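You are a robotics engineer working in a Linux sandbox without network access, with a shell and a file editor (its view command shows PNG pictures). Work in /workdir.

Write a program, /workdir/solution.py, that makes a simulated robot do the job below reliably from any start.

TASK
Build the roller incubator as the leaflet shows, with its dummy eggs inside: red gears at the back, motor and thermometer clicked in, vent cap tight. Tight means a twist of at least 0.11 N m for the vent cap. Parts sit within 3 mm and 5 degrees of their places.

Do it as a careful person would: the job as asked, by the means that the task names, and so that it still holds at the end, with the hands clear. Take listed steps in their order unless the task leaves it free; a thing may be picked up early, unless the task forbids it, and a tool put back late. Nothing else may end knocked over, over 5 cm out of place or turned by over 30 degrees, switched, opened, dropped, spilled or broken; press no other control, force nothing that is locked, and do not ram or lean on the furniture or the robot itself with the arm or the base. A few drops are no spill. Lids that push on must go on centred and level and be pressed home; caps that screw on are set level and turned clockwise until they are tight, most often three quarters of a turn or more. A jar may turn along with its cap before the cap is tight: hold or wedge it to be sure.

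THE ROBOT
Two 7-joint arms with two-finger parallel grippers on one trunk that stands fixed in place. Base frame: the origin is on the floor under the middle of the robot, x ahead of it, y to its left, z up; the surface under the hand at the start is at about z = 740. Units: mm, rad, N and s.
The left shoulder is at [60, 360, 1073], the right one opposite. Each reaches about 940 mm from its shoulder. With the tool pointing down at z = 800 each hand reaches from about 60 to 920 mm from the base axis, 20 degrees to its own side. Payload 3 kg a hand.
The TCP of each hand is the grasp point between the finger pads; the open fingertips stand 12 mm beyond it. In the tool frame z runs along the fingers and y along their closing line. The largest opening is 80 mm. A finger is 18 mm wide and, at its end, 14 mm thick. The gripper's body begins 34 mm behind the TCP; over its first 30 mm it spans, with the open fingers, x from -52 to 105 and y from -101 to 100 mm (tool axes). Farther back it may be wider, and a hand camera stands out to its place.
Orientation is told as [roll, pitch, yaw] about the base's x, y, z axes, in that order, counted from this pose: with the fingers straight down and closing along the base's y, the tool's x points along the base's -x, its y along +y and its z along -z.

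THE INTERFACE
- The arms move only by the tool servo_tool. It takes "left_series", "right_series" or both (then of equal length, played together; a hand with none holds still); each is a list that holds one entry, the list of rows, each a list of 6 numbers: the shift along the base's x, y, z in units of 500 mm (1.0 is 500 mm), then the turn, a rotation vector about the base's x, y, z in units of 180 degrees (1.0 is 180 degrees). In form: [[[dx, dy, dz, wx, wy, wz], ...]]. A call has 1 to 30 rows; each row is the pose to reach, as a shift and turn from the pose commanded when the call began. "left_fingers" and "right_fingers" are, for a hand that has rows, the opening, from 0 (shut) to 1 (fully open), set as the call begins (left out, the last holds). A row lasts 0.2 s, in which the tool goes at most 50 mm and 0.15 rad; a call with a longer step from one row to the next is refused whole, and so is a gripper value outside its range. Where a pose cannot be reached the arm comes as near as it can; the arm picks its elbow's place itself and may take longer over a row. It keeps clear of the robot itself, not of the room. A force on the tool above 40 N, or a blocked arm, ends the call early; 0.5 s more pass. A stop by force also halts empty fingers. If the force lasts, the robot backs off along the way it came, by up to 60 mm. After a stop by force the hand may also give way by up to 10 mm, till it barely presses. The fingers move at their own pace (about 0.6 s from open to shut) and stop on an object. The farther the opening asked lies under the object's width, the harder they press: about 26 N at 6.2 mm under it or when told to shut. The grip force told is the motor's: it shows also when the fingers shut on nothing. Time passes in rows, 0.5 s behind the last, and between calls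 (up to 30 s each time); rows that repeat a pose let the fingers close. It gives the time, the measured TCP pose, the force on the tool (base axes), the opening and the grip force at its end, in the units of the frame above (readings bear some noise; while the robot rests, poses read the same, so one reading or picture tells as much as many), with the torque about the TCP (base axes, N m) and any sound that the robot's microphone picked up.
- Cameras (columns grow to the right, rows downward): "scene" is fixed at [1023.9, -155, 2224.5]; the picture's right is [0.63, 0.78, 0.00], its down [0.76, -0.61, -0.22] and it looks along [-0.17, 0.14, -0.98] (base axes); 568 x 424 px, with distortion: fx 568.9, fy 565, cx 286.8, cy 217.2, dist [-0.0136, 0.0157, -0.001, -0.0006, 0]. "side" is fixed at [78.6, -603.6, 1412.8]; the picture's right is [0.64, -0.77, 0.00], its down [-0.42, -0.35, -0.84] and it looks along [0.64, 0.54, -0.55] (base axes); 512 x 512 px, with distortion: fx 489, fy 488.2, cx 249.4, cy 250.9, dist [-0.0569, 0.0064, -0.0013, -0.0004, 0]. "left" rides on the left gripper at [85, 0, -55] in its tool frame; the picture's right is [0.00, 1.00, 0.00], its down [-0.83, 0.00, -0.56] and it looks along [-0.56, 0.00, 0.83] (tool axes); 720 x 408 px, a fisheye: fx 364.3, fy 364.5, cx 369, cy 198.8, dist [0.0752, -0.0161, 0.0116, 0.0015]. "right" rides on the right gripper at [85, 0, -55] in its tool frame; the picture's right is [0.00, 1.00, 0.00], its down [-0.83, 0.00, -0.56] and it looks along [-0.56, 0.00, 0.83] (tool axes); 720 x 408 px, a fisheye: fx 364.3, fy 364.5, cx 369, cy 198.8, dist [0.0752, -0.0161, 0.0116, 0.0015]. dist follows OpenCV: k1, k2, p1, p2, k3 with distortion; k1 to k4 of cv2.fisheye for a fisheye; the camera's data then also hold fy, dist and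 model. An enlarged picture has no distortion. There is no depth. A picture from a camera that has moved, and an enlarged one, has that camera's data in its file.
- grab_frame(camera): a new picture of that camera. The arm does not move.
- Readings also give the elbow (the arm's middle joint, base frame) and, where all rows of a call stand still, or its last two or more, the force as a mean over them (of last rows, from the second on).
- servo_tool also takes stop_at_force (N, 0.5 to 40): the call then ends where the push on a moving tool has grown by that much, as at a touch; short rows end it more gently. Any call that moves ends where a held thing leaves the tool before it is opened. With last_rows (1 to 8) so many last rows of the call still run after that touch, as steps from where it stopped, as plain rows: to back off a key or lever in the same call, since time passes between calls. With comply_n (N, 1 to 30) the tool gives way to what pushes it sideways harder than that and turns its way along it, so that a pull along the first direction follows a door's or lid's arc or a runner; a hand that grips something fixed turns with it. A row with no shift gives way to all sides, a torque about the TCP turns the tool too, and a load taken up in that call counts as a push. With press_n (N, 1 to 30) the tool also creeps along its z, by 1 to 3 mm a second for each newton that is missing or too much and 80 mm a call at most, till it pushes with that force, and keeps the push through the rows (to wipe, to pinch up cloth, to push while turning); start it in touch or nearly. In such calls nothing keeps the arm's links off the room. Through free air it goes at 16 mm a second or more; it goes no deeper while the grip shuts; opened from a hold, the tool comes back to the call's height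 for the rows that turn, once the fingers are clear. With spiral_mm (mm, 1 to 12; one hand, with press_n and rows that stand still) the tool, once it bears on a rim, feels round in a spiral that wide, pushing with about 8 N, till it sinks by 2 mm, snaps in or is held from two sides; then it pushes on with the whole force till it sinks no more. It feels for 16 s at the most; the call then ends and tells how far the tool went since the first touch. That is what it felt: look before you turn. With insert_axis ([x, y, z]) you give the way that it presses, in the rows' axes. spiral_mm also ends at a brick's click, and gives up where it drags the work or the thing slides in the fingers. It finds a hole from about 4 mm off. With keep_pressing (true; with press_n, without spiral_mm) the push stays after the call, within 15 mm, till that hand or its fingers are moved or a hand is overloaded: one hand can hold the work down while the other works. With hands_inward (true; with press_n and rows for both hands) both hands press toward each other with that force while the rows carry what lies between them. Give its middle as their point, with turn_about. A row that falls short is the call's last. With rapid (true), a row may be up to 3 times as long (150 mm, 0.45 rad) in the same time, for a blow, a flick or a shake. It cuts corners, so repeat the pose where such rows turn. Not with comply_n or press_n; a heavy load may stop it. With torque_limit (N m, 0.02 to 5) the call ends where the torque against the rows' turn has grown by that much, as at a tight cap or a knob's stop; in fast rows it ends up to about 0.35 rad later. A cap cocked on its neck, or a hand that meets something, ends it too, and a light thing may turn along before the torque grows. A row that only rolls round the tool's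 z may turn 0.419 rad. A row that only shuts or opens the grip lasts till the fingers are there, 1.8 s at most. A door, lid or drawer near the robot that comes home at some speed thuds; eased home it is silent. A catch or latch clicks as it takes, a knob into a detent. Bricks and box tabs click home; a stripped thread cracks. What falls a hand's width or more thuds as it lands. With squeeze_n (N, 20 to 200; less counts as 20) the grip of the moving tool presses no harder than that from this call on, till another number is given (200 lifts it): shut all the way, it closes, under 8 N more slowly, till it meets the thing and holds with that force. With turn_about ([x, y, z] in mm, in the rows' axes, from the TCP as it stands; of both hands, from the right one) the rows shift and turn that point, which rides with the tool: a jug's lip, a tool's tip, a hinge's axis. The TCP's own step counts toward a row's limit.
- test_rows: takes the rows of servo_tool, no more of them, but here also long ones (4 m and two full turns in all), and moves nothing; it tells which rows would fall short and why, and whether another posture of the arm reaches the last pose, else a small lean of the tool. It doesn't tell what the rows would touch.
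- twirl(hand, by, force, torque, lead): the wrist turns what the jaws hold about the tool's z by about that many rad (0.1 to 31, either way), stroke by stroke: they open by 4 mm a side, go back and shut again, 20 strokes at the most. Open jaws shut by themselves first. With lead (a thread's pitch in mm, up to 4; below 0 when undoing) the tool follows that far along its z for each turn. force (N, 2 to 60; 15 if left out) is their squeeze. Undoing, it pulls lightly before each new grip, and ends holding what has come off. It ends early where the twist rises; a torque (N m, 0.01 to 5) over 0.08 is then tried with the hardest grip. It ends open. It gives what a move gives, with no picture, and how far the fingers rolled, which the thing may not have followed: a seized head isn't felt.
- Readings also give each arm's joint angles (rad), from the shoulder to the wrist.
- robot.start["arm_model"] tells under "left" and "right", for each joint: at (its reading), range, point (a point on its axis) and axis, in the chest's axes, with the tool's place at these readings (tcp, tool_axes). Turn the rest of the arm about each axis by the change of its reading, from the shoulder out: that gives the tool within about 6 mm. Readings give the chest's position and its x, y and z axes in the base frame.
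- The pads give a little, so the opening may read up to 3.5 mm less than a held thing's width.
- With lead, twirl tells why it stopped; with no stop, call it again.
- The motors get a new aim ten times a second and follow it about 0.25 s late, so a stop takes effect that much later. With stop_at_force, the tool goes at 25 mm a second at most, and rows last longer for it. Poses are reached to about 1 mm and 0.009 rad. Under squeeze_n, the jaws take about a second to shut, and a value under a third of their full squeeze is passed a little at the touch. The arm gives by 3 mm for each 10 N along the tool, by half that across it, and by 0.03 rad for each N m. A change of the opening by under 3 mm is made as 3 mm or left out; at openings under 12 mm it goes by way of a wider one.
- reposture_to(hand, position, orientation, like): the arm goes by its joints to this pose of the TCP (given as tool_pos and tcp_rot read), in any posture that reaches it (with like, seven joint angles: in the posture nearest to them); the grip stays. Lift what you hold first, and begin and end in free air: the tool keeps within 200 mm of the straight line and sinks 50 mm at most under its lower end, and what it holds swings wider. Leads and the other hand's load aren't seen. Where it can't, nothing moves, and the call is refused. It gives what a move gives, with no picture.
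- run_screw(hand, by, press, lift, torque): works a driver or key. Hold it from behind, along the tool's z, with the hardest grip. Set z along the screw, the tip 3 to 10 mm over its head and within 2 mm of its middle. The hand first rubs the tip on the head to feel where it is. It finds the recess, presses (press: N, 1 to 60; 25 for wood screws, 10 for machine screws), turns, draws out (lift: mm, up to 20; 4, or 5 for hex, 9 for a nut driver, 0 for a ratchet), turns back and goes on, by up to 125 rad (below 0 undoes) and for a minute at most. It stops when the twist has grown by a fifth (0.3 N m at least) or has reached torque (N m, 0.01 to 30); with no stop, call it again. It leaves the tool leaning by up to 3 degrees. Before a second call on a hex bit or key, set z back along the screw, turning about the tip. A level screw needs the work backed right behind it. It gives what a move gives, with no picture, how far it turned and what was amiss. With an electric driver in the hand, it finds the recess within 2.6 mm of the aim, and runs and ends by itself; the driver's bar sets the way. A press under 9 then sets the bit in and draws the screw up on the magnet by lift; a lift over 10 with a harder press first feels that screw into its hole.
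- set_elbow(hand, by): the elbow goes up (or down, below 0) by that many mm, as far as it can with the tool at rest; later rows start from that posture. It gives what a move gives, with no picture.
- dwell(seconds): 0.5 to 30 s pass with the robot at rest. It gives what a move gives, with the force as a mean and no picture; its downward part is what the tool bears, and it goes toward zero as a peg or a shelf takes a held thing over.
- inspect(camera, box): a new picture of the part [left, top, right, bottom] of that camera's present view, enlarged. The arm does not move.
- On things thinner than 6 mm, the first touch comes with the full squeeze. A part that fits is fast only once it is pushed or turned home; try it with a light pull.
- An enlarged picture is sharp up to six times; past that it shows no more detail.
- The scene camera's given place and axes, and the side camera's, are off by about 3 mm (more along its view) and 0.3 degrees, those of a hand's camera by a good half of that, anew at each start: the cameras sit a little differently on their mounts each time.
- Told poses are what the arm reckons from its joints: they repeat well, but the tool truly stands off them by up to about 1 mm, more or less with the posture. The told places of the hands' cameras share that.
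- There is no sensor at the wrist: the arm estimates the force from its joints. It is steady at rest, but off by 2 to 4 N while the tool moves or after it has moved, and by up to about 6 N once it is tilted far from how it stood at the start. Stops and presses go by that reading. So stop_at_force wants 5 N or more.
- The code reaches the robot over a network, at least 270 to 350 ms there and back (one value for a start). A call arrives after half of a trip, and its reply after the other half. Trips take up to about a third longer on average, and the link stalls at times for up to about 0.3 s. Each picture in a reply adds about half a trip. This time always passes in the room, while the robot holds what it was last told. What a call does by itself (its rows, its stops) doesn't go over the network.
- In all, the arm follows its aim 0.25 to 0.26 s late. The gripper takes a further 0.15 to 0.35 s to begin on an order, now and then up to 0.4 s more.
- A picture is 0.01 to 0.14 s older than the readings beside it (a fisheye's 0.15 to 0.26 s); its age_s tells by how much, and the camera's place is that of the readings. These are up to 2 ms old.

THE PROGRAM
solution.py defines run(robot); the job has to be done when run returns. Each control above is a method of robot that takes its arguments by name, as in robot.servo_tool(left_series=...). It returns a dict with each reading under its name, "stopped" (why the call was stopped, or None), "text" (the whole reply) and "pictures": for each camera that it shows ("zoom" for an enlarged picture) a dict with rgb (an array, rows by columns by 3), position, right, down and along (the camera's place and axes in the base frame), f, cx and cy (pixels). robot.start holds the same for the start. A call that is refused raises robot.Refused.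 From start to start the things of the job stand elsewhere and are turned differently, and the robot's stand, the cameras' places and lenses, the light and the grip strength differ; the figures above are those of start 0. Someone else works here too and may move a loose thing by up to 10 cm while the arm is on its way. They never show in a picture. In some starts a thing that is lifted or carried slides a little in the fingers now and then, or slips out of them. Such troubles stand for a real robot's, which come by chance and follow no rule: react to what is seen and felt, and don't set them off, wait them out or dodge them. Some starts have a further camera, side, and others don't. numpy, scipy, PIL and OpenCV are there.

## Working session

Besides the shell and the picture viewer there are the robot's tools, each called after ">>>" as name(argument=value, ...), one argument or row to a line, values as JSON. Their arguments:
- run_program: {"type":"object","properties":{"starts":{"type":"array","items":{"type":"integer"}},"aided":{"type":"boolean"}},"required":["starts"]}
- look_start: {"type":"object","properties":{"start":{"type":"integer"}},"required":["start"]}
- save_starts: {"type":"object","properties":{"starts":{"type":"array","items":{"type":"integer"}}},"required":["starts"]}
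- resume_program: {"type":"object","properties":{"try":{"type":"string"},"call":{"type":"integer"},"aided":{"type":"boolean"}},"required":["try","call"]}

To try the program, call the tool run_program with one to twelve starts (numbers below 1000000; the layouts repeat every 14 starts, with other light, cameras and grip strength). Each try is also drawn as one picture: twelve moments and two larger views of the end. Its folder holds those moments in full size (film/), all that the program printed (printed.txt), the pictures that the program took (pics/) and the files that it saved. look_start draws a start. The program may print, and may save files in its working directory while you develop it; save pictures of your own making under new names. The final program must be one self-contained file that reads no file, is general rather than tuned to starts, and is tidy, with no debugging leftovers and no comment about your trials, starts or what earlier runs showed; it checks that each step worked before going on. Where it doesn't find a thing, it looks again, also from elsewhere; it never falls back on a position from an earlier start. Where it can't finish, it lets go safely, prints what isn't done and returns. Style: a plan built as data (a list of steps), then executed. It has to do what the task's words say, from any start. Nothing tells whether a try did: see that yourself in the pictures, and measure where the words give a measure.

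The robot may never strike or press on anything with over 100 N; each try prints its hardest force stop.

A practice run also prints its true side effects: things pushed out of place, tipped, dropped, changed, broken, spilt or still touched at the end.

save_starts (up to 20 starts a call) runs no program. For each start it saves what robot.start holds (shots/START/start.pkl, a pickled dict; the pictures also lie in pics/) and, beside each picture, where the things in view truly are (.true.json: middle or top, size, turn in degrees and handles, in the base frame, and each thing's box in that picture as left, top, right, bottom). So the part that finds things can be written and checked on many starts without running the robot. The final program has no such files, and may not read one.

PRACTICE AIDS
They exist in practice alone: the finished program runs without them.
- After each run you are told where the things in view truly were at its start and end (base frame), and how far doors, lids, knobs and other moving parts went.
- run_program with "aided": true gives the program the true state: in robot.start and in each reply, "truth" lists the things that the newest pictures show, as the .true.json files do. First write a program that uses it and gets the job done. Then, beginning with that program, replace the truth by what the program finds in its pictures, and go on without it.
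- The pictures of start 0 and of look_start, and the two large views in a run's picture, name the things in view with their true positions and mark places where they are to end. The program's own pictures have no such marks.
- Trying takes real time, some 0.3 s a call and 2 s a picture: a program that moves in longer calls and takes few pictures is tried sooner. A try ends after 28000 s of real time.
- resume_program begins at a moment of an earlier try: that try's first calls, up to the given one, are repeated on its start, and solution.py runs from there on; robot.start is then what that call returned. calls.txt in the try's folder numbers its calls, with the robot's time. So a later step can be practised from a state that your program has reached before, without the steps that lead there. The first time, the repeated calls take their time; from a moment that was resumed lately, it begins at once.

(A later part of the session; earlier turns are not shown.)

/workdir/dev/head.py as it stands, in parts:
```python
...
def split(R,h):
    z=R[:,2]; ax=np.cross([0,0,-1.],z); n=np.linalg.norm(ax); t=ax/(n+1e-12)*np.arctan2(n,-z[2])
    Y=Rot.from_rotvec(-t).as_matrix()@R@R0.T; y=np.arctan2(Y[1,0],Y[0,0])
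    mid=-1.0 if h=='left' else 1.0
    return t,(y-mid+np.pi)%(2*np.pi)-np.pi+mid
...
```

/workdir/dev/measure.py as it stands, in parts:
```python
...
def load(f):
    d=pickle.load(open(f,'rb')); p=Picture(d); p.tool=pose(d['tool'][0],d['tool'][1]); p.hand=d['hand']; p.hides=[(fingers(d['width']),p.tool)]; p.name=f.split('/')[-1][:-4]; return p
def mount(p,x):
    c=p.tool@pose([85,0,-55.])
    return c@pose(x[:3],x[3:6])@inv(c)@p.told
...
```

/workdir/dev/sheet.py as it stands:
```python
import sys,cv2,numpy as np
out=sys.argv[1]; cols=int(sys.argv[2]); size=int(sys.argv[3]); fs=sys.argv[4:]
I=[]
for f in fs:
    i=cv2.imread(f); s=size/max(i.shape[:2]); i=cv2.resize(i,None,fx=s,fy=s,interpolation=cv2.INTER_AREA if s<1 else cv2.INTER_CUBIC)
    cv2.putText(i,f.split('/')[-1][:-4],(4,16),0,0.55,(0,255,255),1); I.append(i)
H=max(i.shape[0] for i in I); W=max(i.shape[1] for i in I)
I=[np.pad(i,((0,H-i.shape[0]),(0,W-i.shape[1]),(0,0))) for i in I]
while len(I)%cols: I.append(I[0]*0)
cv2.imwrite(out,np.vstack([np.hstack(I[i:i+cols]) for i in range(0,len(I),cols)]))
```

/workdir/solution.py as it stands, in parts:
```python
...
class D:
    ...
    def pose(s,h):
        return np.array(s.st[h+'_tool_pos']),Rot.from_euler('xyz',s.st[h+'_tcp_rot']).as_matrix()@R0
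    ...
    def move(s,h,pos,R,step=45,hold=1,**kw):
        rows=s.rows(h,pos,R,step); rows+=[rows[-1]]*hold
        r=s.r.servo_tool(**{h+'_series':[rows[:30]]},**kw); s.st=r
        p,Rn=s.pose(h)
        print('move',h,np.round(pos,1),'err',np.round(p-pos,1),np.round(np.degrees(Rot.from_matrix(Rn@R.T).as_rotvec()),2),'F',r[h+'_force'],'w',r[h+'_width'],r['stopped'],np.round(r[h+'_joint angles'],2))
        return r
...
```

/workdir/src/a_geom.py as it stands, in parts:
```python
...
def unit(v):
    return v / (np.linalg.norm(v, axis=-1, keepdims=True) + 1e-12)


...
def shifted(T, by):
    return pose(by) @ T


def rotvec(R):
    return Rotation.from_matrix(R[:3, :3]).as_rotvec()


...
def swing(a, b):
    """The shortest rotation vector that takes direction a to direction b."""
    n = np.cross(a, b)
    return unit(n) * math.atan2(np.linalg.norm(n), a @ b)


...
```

View /tmp/s.png

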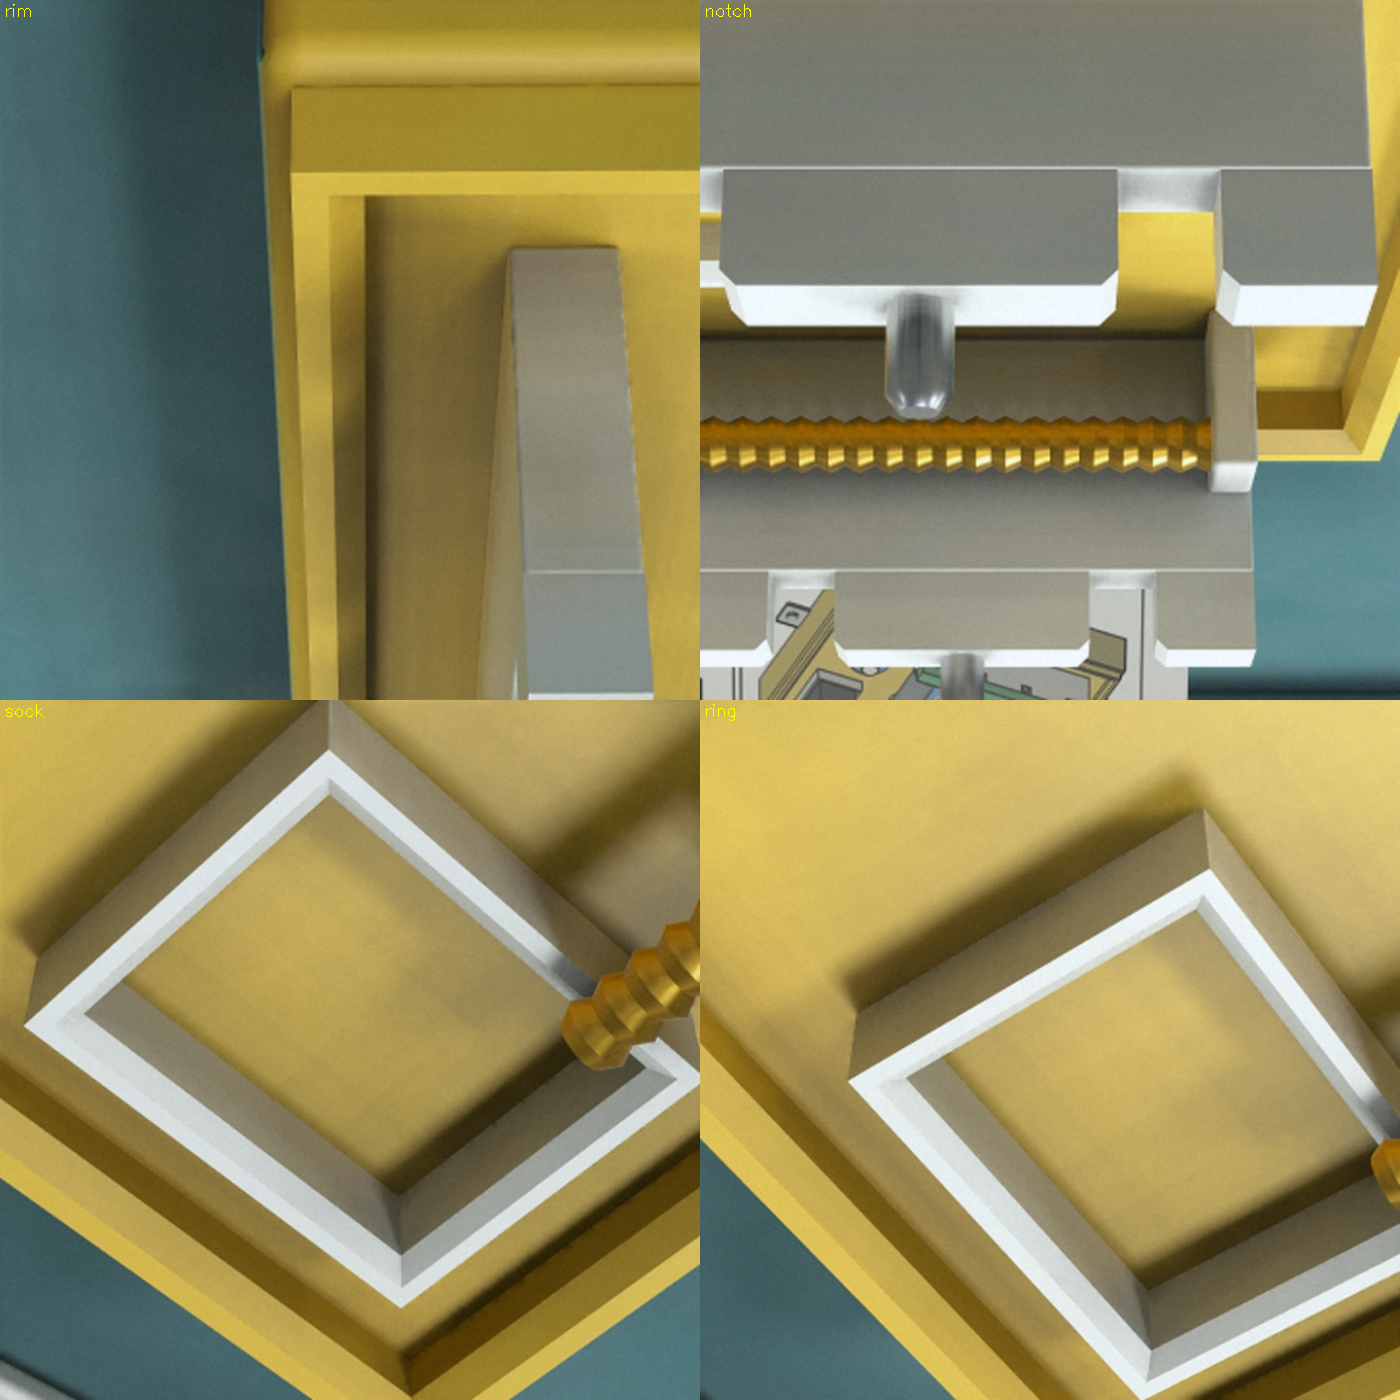

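View /workdir/start0/pics/000_scene.png

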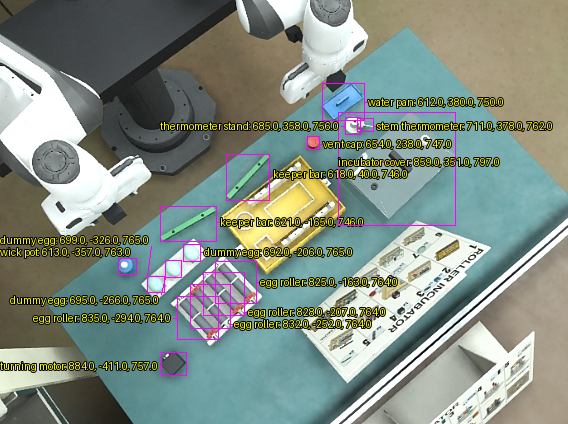

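```bash
cd /workdir; python3 - <<'E'
import json,pickle
for s in range(14):
    t=json.load(open(f'shots/{s}/pics/000_scene.true.json'))
    t=t if isinstance(t,list) else t.get('things',t)
    d=pickle.load(open(f'shots/{s}/start.pkl','rb'))
    print(s,'side' in d['pictures'],[round(x) for x in d['chest position']],[round(x) for x in d['left_tool_pos']],[round(x) for x in d['right_tool_pos']])
    print('   ','; '.join(f"{o['name'].split()[-1][:6]} {o['centre'][0]:.0f},{o['centre'][1]:.0f} y{o['yaw']:.0f}"+(f" t{o['tilt']}" if o['tilt'] and o['name'].split()[-1] not in('roller','motor') else '') for o in t))
print(d.keys())
E
```

```text
0 True [0, 0, 1073] [643, 250, 1098] [597, -257, 1125]
    pan 612,380 y-91; pot 613,-357 y40; roller 825,-163 y-85; roller 828,-207 y-85; roller 832,-252 y-85; roller 835,-294 y-85; bar 618,40 y-81; bar 621,-165 y-98; egg 692,-206 y-87 t90; egg 695,-266 y-87 t90; egg 699,-326 y-87 t90; cover 859,351 y-86; motor 884,-411 y-173; cap 654,238 y-164; thermo 711,378 y144 t93; stand 685,358 y-99
1 True [0, 0, 1073] [582, 181, 1054] [496, -216, 1110]
    pan 613,425 y-90; pot 695,-488 y97; roller 832,-149 y-75; roller 843,-191 y-75; roller 855,-235 y-75; roller 866,-276 y-75; bar 856,306 y1; bar 623,-65 y-86; egg 692,-153 y-88 t90; egg 694,-213 y-88 t90; egg 695,-273 y-88 t90; cover 790,451 y-180; motor 722,-378 y163; cap 910,153 y-115; thermo 585,203 y-151 t93; stand 643,249 y-106
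2 True [0, 0, 1073] [514, 242, 1045] [548, -200, 1032]
    pan 661,509 y-172; pot 557,-79 y43; roller 833,-155 y-77; roller 843,-198 y-77; roller 854,-242 y-77; roller 864,-284 y-77; bar 620,149 y-102; bar 624,-34 y-98; egg 695,-129 y-85 t90; egg 700,-189 y-85 t90; egg 705,-249 y-85 t90; cover 884,418 y-20; motor 919,-384 y150; cap 765,251 y177; thermo 564,337 y168 t180; cradle 700,-189 y-85
3 True [0, 0, 1073] [620, 315, 1110] [520, -245, 1090]
    pan 737,455 y-175; pot 755,-357 y-107; roller 832,-129 y-93; roller 830,-173 y-93; roller 828,-218 y-93; roller 827,-261 y-93; bar 615,186 y92; bar 620,-215 y-97; egg 696,-134 y-87 t90; egg 700,-194 y-87 t90; egg 703,-254 y-87 t90; cover 950,484 y178; motor 943,-373 y43; cap 751,319 y-22; thermo 626,335 y-88 t180; stand 683,372 y-90
4 True [0, 0, 1073] [579, 192, 1082] [646, -262, 1037]
    pan 646,497 y54; pot 579,-205 y64; roller 843,-163 y-86; roller 846,-207 y-86; roller 849,-252 y-86; roller 852,-295 y-86; bar 652,80 y91; bar 602,53 y-95; egg 659,-201 y-74 t90; egg 676,-259 y-74 t90; egg 692,-316 y-74 t90; cover 827,371 y-95; motor 770,-447 y-136; cap 629,220 y161; thermo 673,362 y-110 t180; cradle 676,-259 y-74
5 True [0, 0, 1073] [477, 195, 1044] [513, -238, 1104]
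    pan 762,543 y-99; pot 664,-393 y16; roller 829,-166 y-84; roller 833,-210 y-84; roller 838,-255 y-84; roller 842,-297 y-84; bar 609,222 y91; bar 586,30 y114; egg 703,-170 y-90 t90; egg 703,-230 y-90 t90; egg 703,-290 y-90 t90; cover 964,448 y138; motor 781,-450 y-5; cap 676,228 y173; thermo 786,270 y33 t180; stand 683,322 y-90
6 True [0, 0, 1073] [540, 225, 1069] [565, -255, 1088]
    pan 629,450 y-11; pot 680,-405 y-42; roller 837,-185 y-94; roller 834,-228 y-94; roller 831,-274 y-94; roller 828,-316 y-94; bar 893,177 y-59; bar 620,-231 y75; egg 698,-205 y-92 t90; egg 696,-265 y-92 t90; egg 693,-325 y-92 t90; cover 933,382 y-177; motor 771,-426 y151; cap 678,214 y169; thermo 722,339 y-152 t180; stand 683,322 y-90
7 True [0, 0, 1073] [486, 266, 1093] [575, -205, 1049]
    pan 695,492 y-59; pot 645,-301 y-157; roller 847,-139 y-95; roller 843,-183 y-95; roller 839,-228 y-95; roller 835,-271 y-95; bar 597,371 y-91; bar 607,-148 y-111; egg 701,-99 y-94 t90; egg 697,-159 y-94 t90; egg 692,-218 y-94 t90; cover 930,507 y22; motor 662,-382 y-135; cap 614,128 y20; thermo 766,348 y89 t180; cradle 697,-159 y-94
8 True [0, 0, 1073] [529, 280, 1019] [590, -199, 1098]
    pan 709,533 y180; pot 733,-329 y43; roller 849,-89 y-99; roller 843,-133 y-99; roller 836,-178 y-99; roller 830,-220 y-99; bar 596,195 y-83; bar 637,82 y91; egg 663,-91 y-87 t90; egg 667,-151 y-87 t90; egg 670,-211 y-87 t90; cover 915,536 y-1; motor 860,-358 y132; cap 740,331 y-55; thermo 635,373 y-40 t180; stand 683,422 y-90
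9 True [0, 0, 1073] [508, 132, 1062] [532, -256, 1125]
    pan 666,369 y67; pot 702,-491 y100; roller 834,-228 y-74; roller 846,-270 y-74; roller 858,-314 y-74; roller 869,-355 y-74; bar 588,60 y79; bar 646,-229 y-88; egg 703,-220 y-90 t90; egg 703,-280 y-90 t90; egg 703,-340 y-90 t90; cover 836,384 y-91; motor 854,-473 y158; cap 585,238 y72; thermo 736,250 y-27 t180; stand 682,253 y-88
10 True [0, 0, 1073] [605, 270, 1076] [515, -276, 1029]
    pan 646,499 y138; pot 723,-485 y-45; roller 859,-155 y-103; roller 849,-198 y-103; roller 839,-242 y-103; roller 829,-284 y-103; bar 617,157 y-104; bar 636,-66 y126; egg 667,-184 y-85 t90; egg 673,-244 y-85 t90; egg 679,-303 y-85 t90; cover 835,379 y-82; motor 854,-387 y132; cap 605,277 y-122; thermo 580,356 y171 t180; cradle 673,-244 y-85
11 True [0, 0, 1073] [526, 110, 1025] [433, -289, 1049]
    pan 649,465 y47; pot 917,-483 y-52; roller 836,-222 y-89; roller 837,-266 y-89; roller 838,-311 y-89; roller 839,-354 y-89; bar 623,32 y-107; bar 577,-212 y86; egg 684,-219 y-105 t90; egg 668,-277 y-105 t90; egg 653,-335 y-105 t90; cover 834,301 y-92; motor 807,-468 y-7; cap 690,157 y66; thermo 579,303 y178 t180; stand 683,272 y-90
12 True [0, 0, 1073] [524, 192, 1084] [455, -270, 1109]
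    pan 672,513 y38; pot 708,-460 y63; roller 839,-169 y-83; roller 844,-212 y-83; roller 850,-257 y-83; roller 855,-300 y-83; bar 614,82 y-98; bar 642,-105 y89; egg 712,-189 y-90 t90; egg 712,-249 y-90 t90; egg 712,-309 y-90 t90; cover 860,375 y-91; motor 825,-509 y-152; cap 657,204 y-70; thermo 613,419 y78 t180; stand 683,322 y-90
13 True [0, 0, 1073] [541, 189, 1110] [641, -255, 1076]
    pan 675,448 y-37; pot 853,-461 y-30; roller 831,-216 y-88; roller 833,-260 y-88; roller 835,-306 y-88; roller 836,-348 y-88; bar 642,148 y-99; bar 600,-93 y-85; egg 679,-174 y-89 t90; egg 680,-234 y-89 t90; egg 681,-294 y-89 t90; cover 895,422 y-174; motor 724,-463 y-53; cap 596,259 y15; thermo 594,293 y-84 t180; cradle 680,-234 y-89
dict_keys(['stopped', 'text', 'time', 'left_tool_pos', 'left_tcp_rot', 'left_force', 'left_torque', 'left_width', 'left_grasp_force', 'left_joint angles', 'left_elbow', 'right_tool_pos', 'right_tcp_rot', 'right_force', 'right_torque', 'right_width', 'right_grasp_force', 'right_joint angles', 'right_elbow', 'chest position', 'chest axes', 'pictures', 'arm_model'])
```

```bash
cd /workdir; tail -1 runs/007_start12/printed.txt | cut -c1-1500; python3 - <<'E'
import pickle,numpy as np
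np.set_printoptions(precision=3,suppress=True,linewidth=200)
d=pickle.load(open('shots/12/start.pkl','rb'))
for h in('left','right'):
    m=d['arm_model'][h]
    for k,v in m.items(): print(h,k,np.array(v).round(3).tolist())
print(d['text'][:1500])
E
```

```text
{'stopped': None, 'text': 'left hand would fall short: row 1, 2, 3, 4, 5, 6, 7, 8, 9, 10, 11 (row 1: joint 4 at its end (1 is at the shoulder); short by 39.0 mm and 0.07 rad; another posture of the arm reaches the last pose)', 'left hand would fall short': 'row 1, 2, 3, 4, 5, 6, 7, 8, 9, 10, 11 (row 1: joint 4 at its end (1 is at the shoulder); short by 39.0 mm and 0.07 rad; another posture of the arm reaches the last pose)', 'truth': [{'name': 'water pan', 'centre': [672.0, 513.0, 750.0], 'size': [110.0, 56.0, 21.0], 'yaw': 38.0, 'tilt': 0, 'foot_top_z': [740.0, 761.0]}, {'name': 'wick pot', 'centre': [708.0, -460.0, 763.0], 'size': [38.0, 38.0, 46.0], 'yaw': 63.0, 'tilt': 0, 'foot_top_z': [740.0, 786.0]}, {'name': 'egg roller', 'centre': [839.0, -169.0, 764.0], 'size': [30.0, 30.0, 146.0], 'yaw': -83.0, 'tilt': 90, 'foot_top_z': [747.0, 781.0]}, {'name': 'egg roller', 'centre': [844.0, -212.0, 764.0], 'size': [30.0, 30.0, 146.0], 'yaw': -83.0, 'tilt': 90, 'foot_top_z': [747.0, 781.0]}, {'name': 'egg roller', 'centre': [850.0, -257.0, 764.0], 'size': [30.0, 30.0, 146.0], 'yaw': -83.0, 'tilt': 90, 'foot_top_z': [747.0, 781.0]}, {'name': 'egg roller', 'centre': [855.0, -300.0, 764.0], 'size': [30.0, 30.0, 146.0], 'yaw': -83.0, 'tilt': 90, 'foot_top_z': [747.0, 781.0]}, {'name': 'keeper bar', 'centre': [614.0, 82.0, 746.0], 'size': [160.0, 13.0, 12.0], 'yaw': -98.0, 'tilt': 0, 'foot_top_z': [740.0, 752.0]}, {'name': 'keeper bar', 'centre': [642.0, -105.0, 746.0], 'size': [160.0
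left at [0.26, -0.171, 0.085, 2.23, 0.016, 1.084, 0.334]
left range [[-2.862, 2.862], [-1.728, 1.728], [-2.862, 2.862], [0.105, 3.037], [-2.862, 2.862], [-0.576, 3.124], [-3.648, 2.077]]
left point [[60.0, 360.0, 0.0], [60.0, 360.0, 0.0], [7.9, 373.9, 311.4], [84.4, 346.3, 325.4], [440.7, 220.6, 218.0], [440.7, 220.6, 218.0], [523.6, 191.7, 110.9]]
left axis [[0.0, 0.0, -1.0], [0.257, 0.966, 0.0], [0.165, -0.044, -0.985], [0.337, 0.942, 0.014], [-0.834, 0.291, 0.469], [0.33, 0.944, 0.0], [0.001, -0.001, 1.0]]Traceback (most recent call last):
  File "<stdin>", line 6, in <module>
numpy._core._exceptions._UFuncOutputCastingError: Cannot cast ufunc 'multiply' output from dtype('float64') to dtype('bool') with casting rule 'same_kind'
```

>>> save_starts(
  starts=[14,15,16,17,18,19,20,21,22,23,24,25,26,27],
)

```text
shots/14: start.pkl, pics/000_scene.true.json, pics/000_right.true.json, pics/000_left.true.json, pics/000_side.true.json
shots/15: start.pkl, pics/000_scene.true.json, pics/000_right.true.json, pics/000_left.true.json, pics/000_side.true.json
shots/16: start.pkl, pics/000_scene.true.json, pics/000_right.true.json, pics/000_left.true.json, pics/000_side.true.json
shots/17: start.pkl, pics/000_scene.true.json, pics/000_right.true.json, pics/000_left.true.json, pics/000_side.true.json
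shots/18: start.pkl, pics/000_scene.true.json, pics/000_right.true.json, pics/000_left.true.json, pics/000_side.true.json
shots/19: start.pkl, pics/000_scene.true.json, pics/000_right.true.json, pics/000_left.true.json, pics/000_side.true.json
shots/20: start.pkl, pics/000_scene.true.json, pics/000_right.true.json, pics/000_left.true.json, pics/000_side.true.json
shots/21: start.pkl, pics/000_scene.true.json, pics/000_right.true.json, pics/000_left.true.json, pics/000_side.true.json
shots/22: start.pkl, pics/000_scene.true.json, pics/000_right.true.json, pics/000_left.true.json, pics/000_side.true.json
shots/23: start.pkl, pics/000_scene.true.json, pics/000_right.true.json, pics/000_left.true.json, pics/000_side.true.json
shots/24: start.pkl, pics/000_scene.true.json, pics/000_right.true.json, pics/000_left.true.json, pics/000_side.true.json
shots/25: start.pkl, pics/000_scene.true.json, pics/000_right.true.json, pics/000_left.true.json, pics/000_side.true.json
shots/26: start.pkl, pics/000_scene.true.json, pics/000_right.true.json, pics/000_left.true.json, pics/000_side.true.json
shots/27: start.pkl, pics/000_scene.true.json, pics/000_right.true.json, pics/000_left.true.json, pics/000_side.true.json
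```

```bash
cd /workdir; python3 dev/sheet.py /tmp/s.png 4 440 $(for s in 14 15 16 17 18 19 20 21 22 23 24 25 26 27 3 5; do cp shots/$s/pics/000_scene.png /tmp/sc$s.png; echo /tmp/sc$s.png; done); python3 - <<'E'
import json,pickle
for s in (0,14,1,15,3,17):
    t=json.load(open(f'shots/{s}/pics/000_scene.true.json'))
    t=t if isinstance(t,list) else t.get('things',t)
    print(s,'   ','; '.join(f"{o['name'].split()[-1][:6]} {o['centre'][0]:.0f},{o['centre'][1]:.0f}" for o in t if o['name'].split()[-1] in('pan','motor','cover','thermometer')))
    d=pickle.load(open(f'shots/{s}/start.pkl','rb')); p=d['pictures']['scene']; print(p['position'],p['f'],p['along'])
E
```

```text
0     pan 612,380; cover 859,351; motor 884,-411; thermo 711,378
[1023.9 -155.  2224.5] 568.9 [-0.1679  0.136  -0.9764]
14     pan 612,380; cover 859,351; motor 884,-411; thermo 711,378
[ 623.8  -78.9 1924. ] 433.5 [ 0.1185  0.1094 -0.9869]
1     pan 613,425; cover 790,451; motor 722,-378; thermo 585,203
[ 437.7   61.5 1933.7] 474.7 [ 0.1911 -0.0152 -0.9815]
15     pan 613,425; cover 790,451; motor 722,-378; thermo 585,203
[ 573.6  387.2 1889. ] 375.7 [ 0.1072 -0.23   -0.9673]
3     pan 737,455; cover 950,484; motor 943,-373; thermo 626,335
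[ 457.5 -179.8 1935.6] 492.0 [ 0.3056  0.2372 -0.9221]
17     pan 737,455; cover 950,484; motor 943,-373; thermo 626,335
[ 293.5  404.7 2248.1] 568.9 [ 0.3004 -0.1542 -0.9413]
```

View /tmp/s.png

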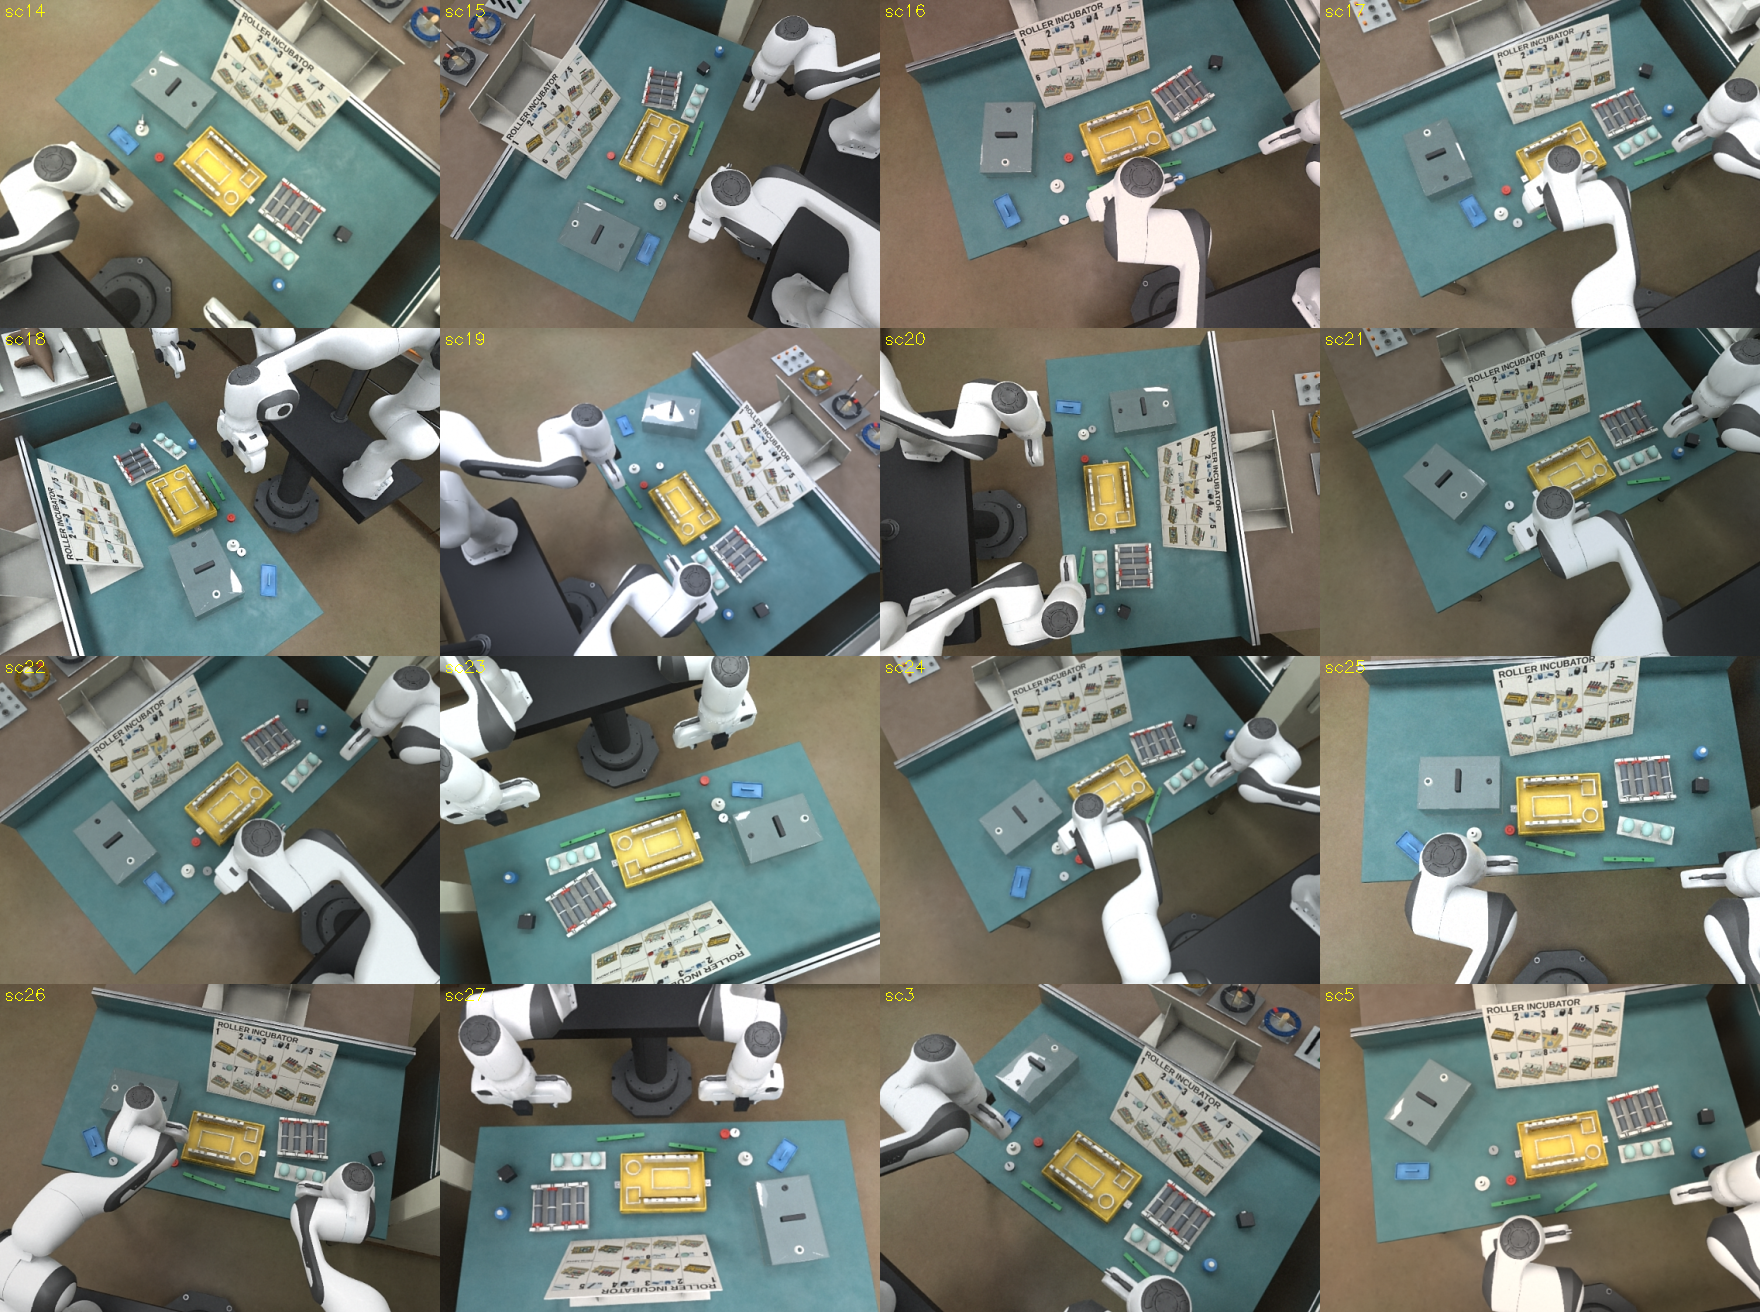

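```bash
cd /workdir; cat > src/c_arm.py <<'E'


# ---------------------------------------------------------------- the arms

DOWN = np.diag([-1.0, 1.0, -1.0])
UPPER_ARM, FOREARM, CRANK, WRIST_OFFSET, HAND_LENGTH = 316.0, 384.0, 82.5, 88.0, 207.0
LONGEST_STRETCH = 712.0
CAMERA_AT, CAMERA_ALONG = np.array([85.0, 0.0, -55.0]), unit(np.array([-0.56, 0.0, 0.83]))
OPEN = 80.0


class Trouble(Exception):
    """Something did not go as planned."""


def tool_pose(at, yaw=0.0, pitch=0.0):
    """The tool pointing down, pitched about its closing line (below 0: away from the camera), then yawed."""
    return pose(at, Z * yaw) @ pose(turn=Y * pitch) @ pose(turn=DOWN)


def angle(a, b, about):
    return np.arctan2(dot(np.cross(a, b), about), dot(a, b))


class Arm:
    def __init__(self, robot, readings, name):
        self.robot, self.readings, self.name = robot, readings, name
        model = readings["arm_model"][name]
        self.shoulder = np.add(model["point"][0], readings["chest position"])
        self.side, self.sense = np.sign(model["point"][0][1]), np.sign(model["axis"][0][2])
        self.limits = np.array(model["range"], float)
        self.mount = np.zeros(6)

    def reading(self, what):
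        return np.array(self.readings[f"{self.name}_{what}"], float)

    @property
    def T(self):
        return pose(self.reading("tool_pos"), Rotation.from_euler("xyz", self.reading("tcp_rot")).as_matrix() @ DOWN)

    @property
    def width(self):
        return float(self.reading("width"))

    def call(self, control, **arguments):
        reply = getattr(self.robot, control)(**arguments)
        self.readings.update(reply)
        return reply

    def postures(self, poses):
        """For each tool pose: a cost (inf if out of reach), the elbow-up joint angles, the elbow and the wrist."""
        x, y, z, at = [poses[:, None, :3, i] for i in range(4)]
        q7 = self.limits[6].mean() + np.linspace(-math.pi, math.pi, 30, endpoint=False)
        u = y * np.sin(self.sense * q7)[:, None] - x * np.cos(q7)[:, None]
        wrist = at - HAND_LENGTH * z - WRIST_OFFSET * u
        v, d = unit(wrist - self.shoulder), np.linalg.norm(wrist - self.shoulder, axis=-1)
        a, b = math.hypot(UPPER_ARM, CRANK), math.hypot(FOREARM, CRANK)
        bend_a, bend_b = math.atan2(CRANK, UPPER_ARM), math.atan2(CRANK, FOREARM)
        q4 = np.arccos(np.clip((d * d - a * a - b * b) / (2 * a * b), -1, 1)) + bend_a + bend_b
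        rise = np.arccos(np.clip((d * d + b * b - a * a) / (2 * d * b), -1, 1)) + bend_b
        cosine = np.cos(rise) / (np.hypot(dot(v, z), dot(v, u)) + 1e-9)
        q6 = np.arctan2(dot(v, u), dot(v, z)) - np.arccos(np.clip(cosine, -1, 1))
        fore = z * np.cos(q6)[..., None] + u * np.sin(q6)[..., None]
        hinge = unit(np.cross(v, fore))
        crank = np.cross(fore, hinge)
        elbow = wrist - FOREARM * fore - CRANK * crank
        upper = fore * np.cos(q4)[..., None] + crank * np.sin(q4)[..., None]
        ahead = np.where(upper[..., 0] < 0, -1, 1)
        q1 = np.arctan2(upper[..., 1] * ahead, upper[..., 0] * ahead)
        q2 = np.arccos(np.clip(upper[..., 2], -1, 1)) * ahead
        q3 = angle(np.stack([-np.sin(q1), np.cos(q1), 0 * q1], -1), hinge, upper)
        q5 = angle(hinge, np.cross(u, z), fore)
        q = np.stack([self.sense * q1, q2, self.sense * q3, q4, self.sense * q5, q6, q7 + 0 * q1], -1)
        swivel = np.abs(angle(unit(np.cross(Z, v)), hinge, v))
        awkward = swivel + 0.2 * np.abs(q5) + 100 * ((np.abs(cosine) > 1) | (d > LONGEST_STRETCH))
        best = np.arange(len(poses)), awkward.argmin(1)
        room = np.minimum(q[best] - self.limits[:, 0], self.limits[:, 1] - q[best]).min(1)
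        cost = np.maximum(d[best] - 680, 0) / 30 + 2 * np.maximum(0.7 - room, 0)
        return np.where((awkward[best] < 1.3) & (room > 0.2), cost, np.inf), q[best], elbow[best], wrist[best]

    def reaches(self, T):
        return bool(np.isfinite(self.postures(T[None])[0][0]))

    def lean_and_yaw(self, T):
        """The tool's lean as a rotation vector, and its yaw counted so as to stay within the last joint's range."""
        lean = swing(-Z, T[:3, 2])
        upright = pose(turn=-lean)[:3, :3] @ T[:3, :3] @ DOWN
        out = T[:3, 3] - HAND_LENGTH * T[:3, 2] - self.shoulder
        middle = math.atan2(out[1], out[0]) - self.sense * self.limits[6].mean()
        return lean, middle + math.remainder(math.atan2(upright[1, 0], upright[0, 0]) - middle, 2 * math.pi)

    def between(self, A, B, pace=45.0):
        """The poses of the rows that lead from A to B."""
        (lean_a, yaw_a), (lean_b, yaw_b) = self.lean_and_yaw(A), self.lean_and_yaw(B)
        if gap(A, B)[1] < 0.3:
            yaw_b = yaw_a + math.remainder(yaw_b - yaw_a, 2 * math.pi)
        way, turn = B[:3, 3] - A[:3, 3], math.hypot(np.linalg.norm(lean_b - lean_a), 1.2 * (yaw_b - yaw_a))
        n = int(max(np.linalg.norm(way) / pace, turn / 0.12)) + 1
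        return [pose(A[:3, 3] + way * f, lean_a + (lean_b - lean_a) * f) @ tool_pose((0, 0, 0), yaw_a + (yaw_b - yaw_a) * f)
                for f in np.arange(1, n + 1) / n]

    def series(self, poses):
        now = self.T
        rows = [[*(T[:3, 3] - now[:3, 3]) / 500, *rotvec(T @ inv(now)) / math.pi] for T in poses]
        return {f"{self.name}_series": [np.round(rows, 6).tolist()]}

    def play(self, poses, opening=None, **options):
        if opening is not None:
            options[f"{self.name}_fingers"] = float(np.clip(opening / OPEN, 0, 1))
        return self.call("servo_tool", **self.series(poses), **options)

    def move(self, *targets, pace=45.0, opening=None, **options):
        """Go in straight lines through the targets; returns the last reply."""
        corners = [self.T, *targets]
        poses = [T for A, B in zip(corners, targets) for T in self.between(A, B, pace)]
        while True:
            rows, poses = poses[:22], poses[22:]
            reply = self.play(rows + rows[-1:], opening, **options)
            if not poses or reply["stopped"] or gap(self.T, rows[-1])[0] > 4 or gap(self.T, rows[-1])[1] > 0.025:
                return reply

    def go(self, *targets, opening=None):
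        """Move through free air and make sure of arriving, by another posture if need be."""
        target = targets[-1]
        reply = self.move(*targets, opening=opening)
        if reply["stopped"]:
            raise Trouble(f"the {self.name} arm was stopped: {reply['stopped']}")
        if not self.at(target):
            self.reposture(pose(np.maximum(target[:3, 3], [0, -1e3, self.T[2, 3]]), target[:3, :3]))
            self.move(target)
        if not self.at(target):
            raise Trouble(f"the {self.name} arm falls short")

    def at(self, T):
        far, turn = gap(self.T, T)
        return far < 4 and turn < 2 * DEG

    def reposture(self, T):
        try:
            self.call("reposture_to", hand=self.name, position=T[:3, 3].tolist(),
                      orientation=Rotation.from_matrix(T[:3, :3] @ DOWN).as_euler("xyz").tolist(),
                      like=self.postures(T[None])[1][0].tolist())
        except self.robot.Refused as refusal:
            raise Trouble(f"the {self.name} arm can't change its posture: {refusal}")

    def fingers(self, opening):
        """Set the opening; returns the width that the fingers come to."""
        self.play([self.T], opening)
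        return self.width

    def camera(self, picture, mount):
        """Where the camera of a picture truly stands, given the error of its mount."""
        at = picture.tool @ pose(CAMERA_AT)
        return at @ pose(mount[:3], mount[3:]) @ inv(at) @ picture.told
E
cat > dev/build.sh <<'E'
#!/bin/bash
# build.sh [extra files]: solution.py from src/*.py plus extras
cd /workdir; cat src/*.py "$@" > solution.py; python3 -m py_compile solution.py && wc -l solution.py
E
chmod +x dev/build.sh
cat > dev/t_drag.py <<'E'

import pickle
np.set_printoptions(precision=2,suppress=True,linewidth=200)
def truth(r,name):
    return [(t['centre'],t['yaw'],t['tilt']) for t in r['truth'] if name in t['name']]
def run(robot):
    rd=dict(robot.start); L,R=Arm(robot,rd,'left'),Arm(robot,rd,'right'); T0=robot.start
    def log(a,tag,T,r=None):
        c,q,_,_=a.postures(T[None])
        print(tag,a.name,'err',a.T[:3,3]-T[:3,3],rotvec(a.T@inv(T))/DEG,'F',a.reading('force'),'w',a.width,rd['stopped'],'\n     q',a.reading('joint angles'),'mine',q[0],c)
    def show(name): print('   TRUTH',name,truth(robot.grab_frame(camera='scene'),name))
    for a in (L,R):
        T=tool_pose([630,a.side*280,1146],0,14*DEG); a.go(T,opening=0); log(a,'survey',T)
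        r=robot.grab_frame(camera=a.name); print([k for k in r])
    for P in ([700,100,900],[730,60,880],[730,60,870],[730.6,60.6,870]):
        T=tool_pose(P,0.2)
        for i in range(3): L.move(T); log(L,'acc',T)
    def drag(a,name,top,off,pitch,by,press):
        c=np.array(truth(T0,name)[0][0]); out=unit((c-a.shoulder)*[1,1,0]); yaw=math.atan2(out[1],out[0])
        drop=12*math.cos(pitch)+9*abs(math.sin(pitch))
        T=tool_pose([*(c+off)[:2],top+drop],yaw,pitch)
        a.go(shifted(T,Z*120),shifted(T,Z*15),opening=0); log(a,'over',shifted(T,Z*15))
        r=a.move(shifted(T,-Z*6),stop_at_force=6); log(a,'touch',T)
        E=shifted(a.T,np.array(by)-Z*press)
        r=a.move(shifted(a.T,-Z*press),E,pace=8); log(a,'drag',E)
        a.move(shifted(a.T,Z*60)); a.go(tool_pose([500,a.side*450,1100])); show(name)
    drag(R,'motor',774,[-12,0,0],-42*DEG,[-50,0,0],1)
    drag(L,'cover',830,[-45,0,0],-35*DEG,[-50,0,0],1)
    drag(L,'bar',752,[0,0,0],0,[-30,0,0],1)
    print(robot.test_rows(left_series=[[[0,0,0.01,0,0,0]]])['text'])
E
dev/build.sh dev/t_drag.py; python3 - <<'E'
exec(open('/workdir/solution.py').read())
d=pickle.load(open('shots/3/start.pkl','rb'))
for n in('left','right'):
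    a=Arm(None,d,n); print(a.postures(a.T[None])[:3],a.reading('joint angles'),a.reading('elbow'),a.limits[6],a.lean_and_yaw(tool_pose([700,a.side*360,900],math.pi)))
    for p in (0,-10,-20,-30,-40,-45,-50,-55):
        print(p,[max([r for r in range(700,930,2) if a.reaches(tool_pose([60+r,a.side*360,z],0,p*DEG))]) for z in(760,790,845,900)])
E
```

```text
498 solution.py
(array([0.]), array([[ 1.26,  0.05, -1.19,  1.95,  0.04,  1.18,  0.05]]), array([[ 146.81,  341.12, 1387.2 ]])) [ 0.09  0.02 -0.01  1.94 -0.    1.18  0.09] [ 147.8  352.9 1387.1] [-3.65  2.08] (array([ 0., -0.,  0.]), np.float64(-3.141592653589793))
0 [792, 794, 798, 798]
-10 [822, 828, 832, 834]
-20 [848, 854, 862, 864]
-30 [868, 876, 884, 890]
-40 [880, 888, 900, 908]
-45 [882, 892, 904, 914]
-50 [882, 892, 908, 918]
-55 [878, 890, 908, 920]
(array([0.]), array([[ 0.33, -0.24, -0.08,  2.28, -0.02,  1.09,  0.26]]), array([[  67.95, -364.45, 1399.37]])) [ 0.11 -0.24  0.13  2.28  0.03  1.09  0.22] [  64.1 -349.  1399. ] [-3.65  2.08] (array([ 0., -0.,  0.]), np.float64(3.141592653589793))
0 [792, 794, 798, 798]
-10 [822, 828, 832, 834]
-20 [848, 854, 862, 864]
-30 [868, 876, 884, 890]
-40 [880, 888, 900, 908]
-45 [882, 892, 904, 914]
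-50 [882, 892, 908, 918]
-55 [878, 890, 908, 920]
```

>>> run_program(
  starts=[3],
  aided=true,
)

```text
start 3: the program ran to its end; ended at 60 s after 35 calls; force stops 0; side effects: none; picture: runs/009_start3/film.png
truly, at the start (base frame, mm): water pan middle [737.0, 455.0, 750.0], turned -175.0 degrees; wick pot middle [755.0, -357.0, 763.0], turned -107.0 degrees; egg roller middle [832.0, -129.0, 764.0], turned -93.0 degrees; egg roller middle [830.0, -173.0, 764.0], turned -93.0 degrees; egg roller middle [828.0, -218.0, 764.0], turned -93.0 degrees; egg roller middle [827.0, -261.0, 764.0], turned -93.0 degrees; keeper bar middle [615.0, 186.0, 746.0], turned 92.0 degrees; keeper bar middle [620.0, -215.0, 746.0], turned -97.0 degrees; dummy egg middle [696.0, -134.0, 765.0], turned -87.0 degrees; dummy egg middle [700.0, -194.0, 765.0], turned -87.0 degrees; dummy egg middle [703.0, -254.0, 765.0], turned -87.0 degrees; incubator cover middle [950.0, 484.0, 797.0], turned 178.0 degrees; turning motor middle [943.0, -373.0, 757.0], turned 43.0 degrees; vent cap middle [751.0, 319.0, 747.0], turned -22.0 degrees; stem thermometer middle [626.0, 335.0, 760.0], turned -88.0 degrees; thermometer stand middle [683.0, 372.0, 756.0], turned -90.0 degrees
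truly, at the end (base frame, mm): water pan middle [737.0, 455.0, 750.0], turned -175.0 degrees; wick pot middle [735.0, -355.0, 763.0], turned -109.0 degrees; egg roller middle [832.0, -129.0, 764.0], turned -93.0 degrees; egg roller middle [830.0, -173.0, 764.0], turned -93.0 degrees; egg roller middle [828.0, -218.0, 764.0], turned -93.0 degrees; egg roller middle [827.0, -261.0, 764.0], turned -93.0 degrees; keeper bar middle [590.0, 186.0, 746.0], turned 99.0 degrees; keeper bar middle [620.0, -215.0, 746.0], turned -97.0 degrees; dummy egg middle [696.0, -134.0, 765.0], turned -87.0 degrees; dummy egg middle [700.0, -194.0, 765.0], turned -87.0 degrees; dummy egg middle [703.0, -254.0, 765.0], turned -87.0 degrees; incubator cover middle [928.0, 484.0, 797.0], turned 178.0 degrees; turning motor middle [954.0, -437.0, 757.0], turned 43.0 degrees; vent cap middle [751.0, 319.0, 747.0], turned -22.0 degrees; stem thermometer middle [626.0, 335.0, 760.0], turned -88.0 degrees; thermometer stand middle [683.0, 372.0, 756.0], turned -90.0 degrees
     q [ 0.38  0.81  0.06  1.38 -0.05  0.95  0.65] mine [ 0.32  0.81  0.13  1.38 -0.12  0.96  0.68] [0.]
acc left err [-0.3 -0.2 -0.7] [ 0.08 -0.1   0.11] F [0.  0.8 0.5] w 0.0 None 
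     q [ 0.38  0.81  0.06  1.38 -0.05  0.95  0.65] mine [ 0.32  0.81  0.13  1.38 -0.12  0.96  0.68] [0.]
over right err [ 0.2   0.4  -0.14] [-0.17  0.23  0.3 ] F [ 0.1 -0.3 -0.6] w 0.0 None 
     q [-0.03  1.25  0.02  1.04 -0.04  0.11  0.02] mine [-0.04  1.25  0.02  1.05 -0.08  0.11  0.05] [0.77]
touch right err [-0.1  -0.1  -5.84] [ 0.12 -0.17 -0.24] F [-0.6 -1.2  0.8] w 0.0 None 
     q [-0.02  1.31  0.01  0.99 -0.04  0.1   0.03] mine [-0.04  1.3   0.02  1.01 -0.08  0.11  0.05] [0.98]
drag right err [ 0.5 -0.3  0.2] [-0. -0. -0.] F [ 1.   0.5 -0.5] w 0.0 None 
     q [-0.02  1.13  0.    1.37 -0.04 -0.09  0.04] mine [-0.02  1.13 -0.    1.37 -0.05 -0.09  0.05] [0.44]
   TRUTH motor [([954.0, -437.0, 757.0], 43.0, 90)]
over left err [-0.2   0.2  -0.39] [-0.11  0.09 -0.09] F [-1.7 -0.2  1.1] w 0.0 None 
     q [-0.17  1.04  0.03  1.22 -0.04  0.27  0.01] mine [-0.19  1.05  0.06  1.22 -0.1   0.27  0.05] [0.04]
touch left err [ 0.4   0.1  -0.59] [-0.11  0.09 -0.09] F [-1.4 -0.7  1.2] w 0.0 stopped in row 2 (left hand): the force on the tool changed by as much as was asked; the commanded pose now lies on the row's line, as far along as the tool got 
     q [-0.17  1.08  0.03  1.19 -0.04  0.26  0.01] mine [-0.19  1.08  0.06  1.2  -0.1   0.26  0.05] [0.1]
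drag left err [0.1 0.1 1. ] [ 0.02 -0.11 -0.  ] F [ 0.5 -0.8  4. ] w 0.0 None 
     q [-0.19  0.92  0.03  1.51 -0.04  0.1   0.01] mine [-0.12  0.92 -0.03  1.51  0.17  0.11 -0.16] [0.03]
   TRUTH cover [([928.0, 484.0, 797.0], 178.0, 0)]
over left err [-1.1  0.  -0.3] [0.14 0.08 0.23] F [1.1 0.  0.2] w 0.0 None 
     q [ 0.08  0.6   0.2   2.07 -0.25  0.49  0.18] mine [ 0.24  0.59  0.06  2.08 -0.08  0.48  0.05] [0.]
touch left err [ 0.8 -1.1 -0.4] [-0.16 -0.13 -0.17] F [-0.3 -0.6  0.6] w 0.0 stopped in row 2 (left hand): the force on the tool changed by as much as was asked; the commanded pose now lies on the row's line, as far along as the tool got 
     q [ 0.09  0.64  0.2   2.06 -0.26  0.46  0.17] mine [ 0.24  0.63  0.06  2.06 -0.08  0.45  0.05] [0.]
drag left err [-0.2  0.   1.3] [ 0. -0. -0.] F [-0.3 -0.6  3.9] w 0.0 None 
     q [ 0.1   0.59  0.19  2.16 -0.27  0.41  0.2 ] mine [ 0.27  0.58  0.04  2.17 -0.05  0.39  0.05] [0.]
   TRUTH bar [([590.0, 186.0, 746.0], 99.0, 0), ([620.0, -215.0, 746.0], -97.0, 0)]
every row is in reach
```

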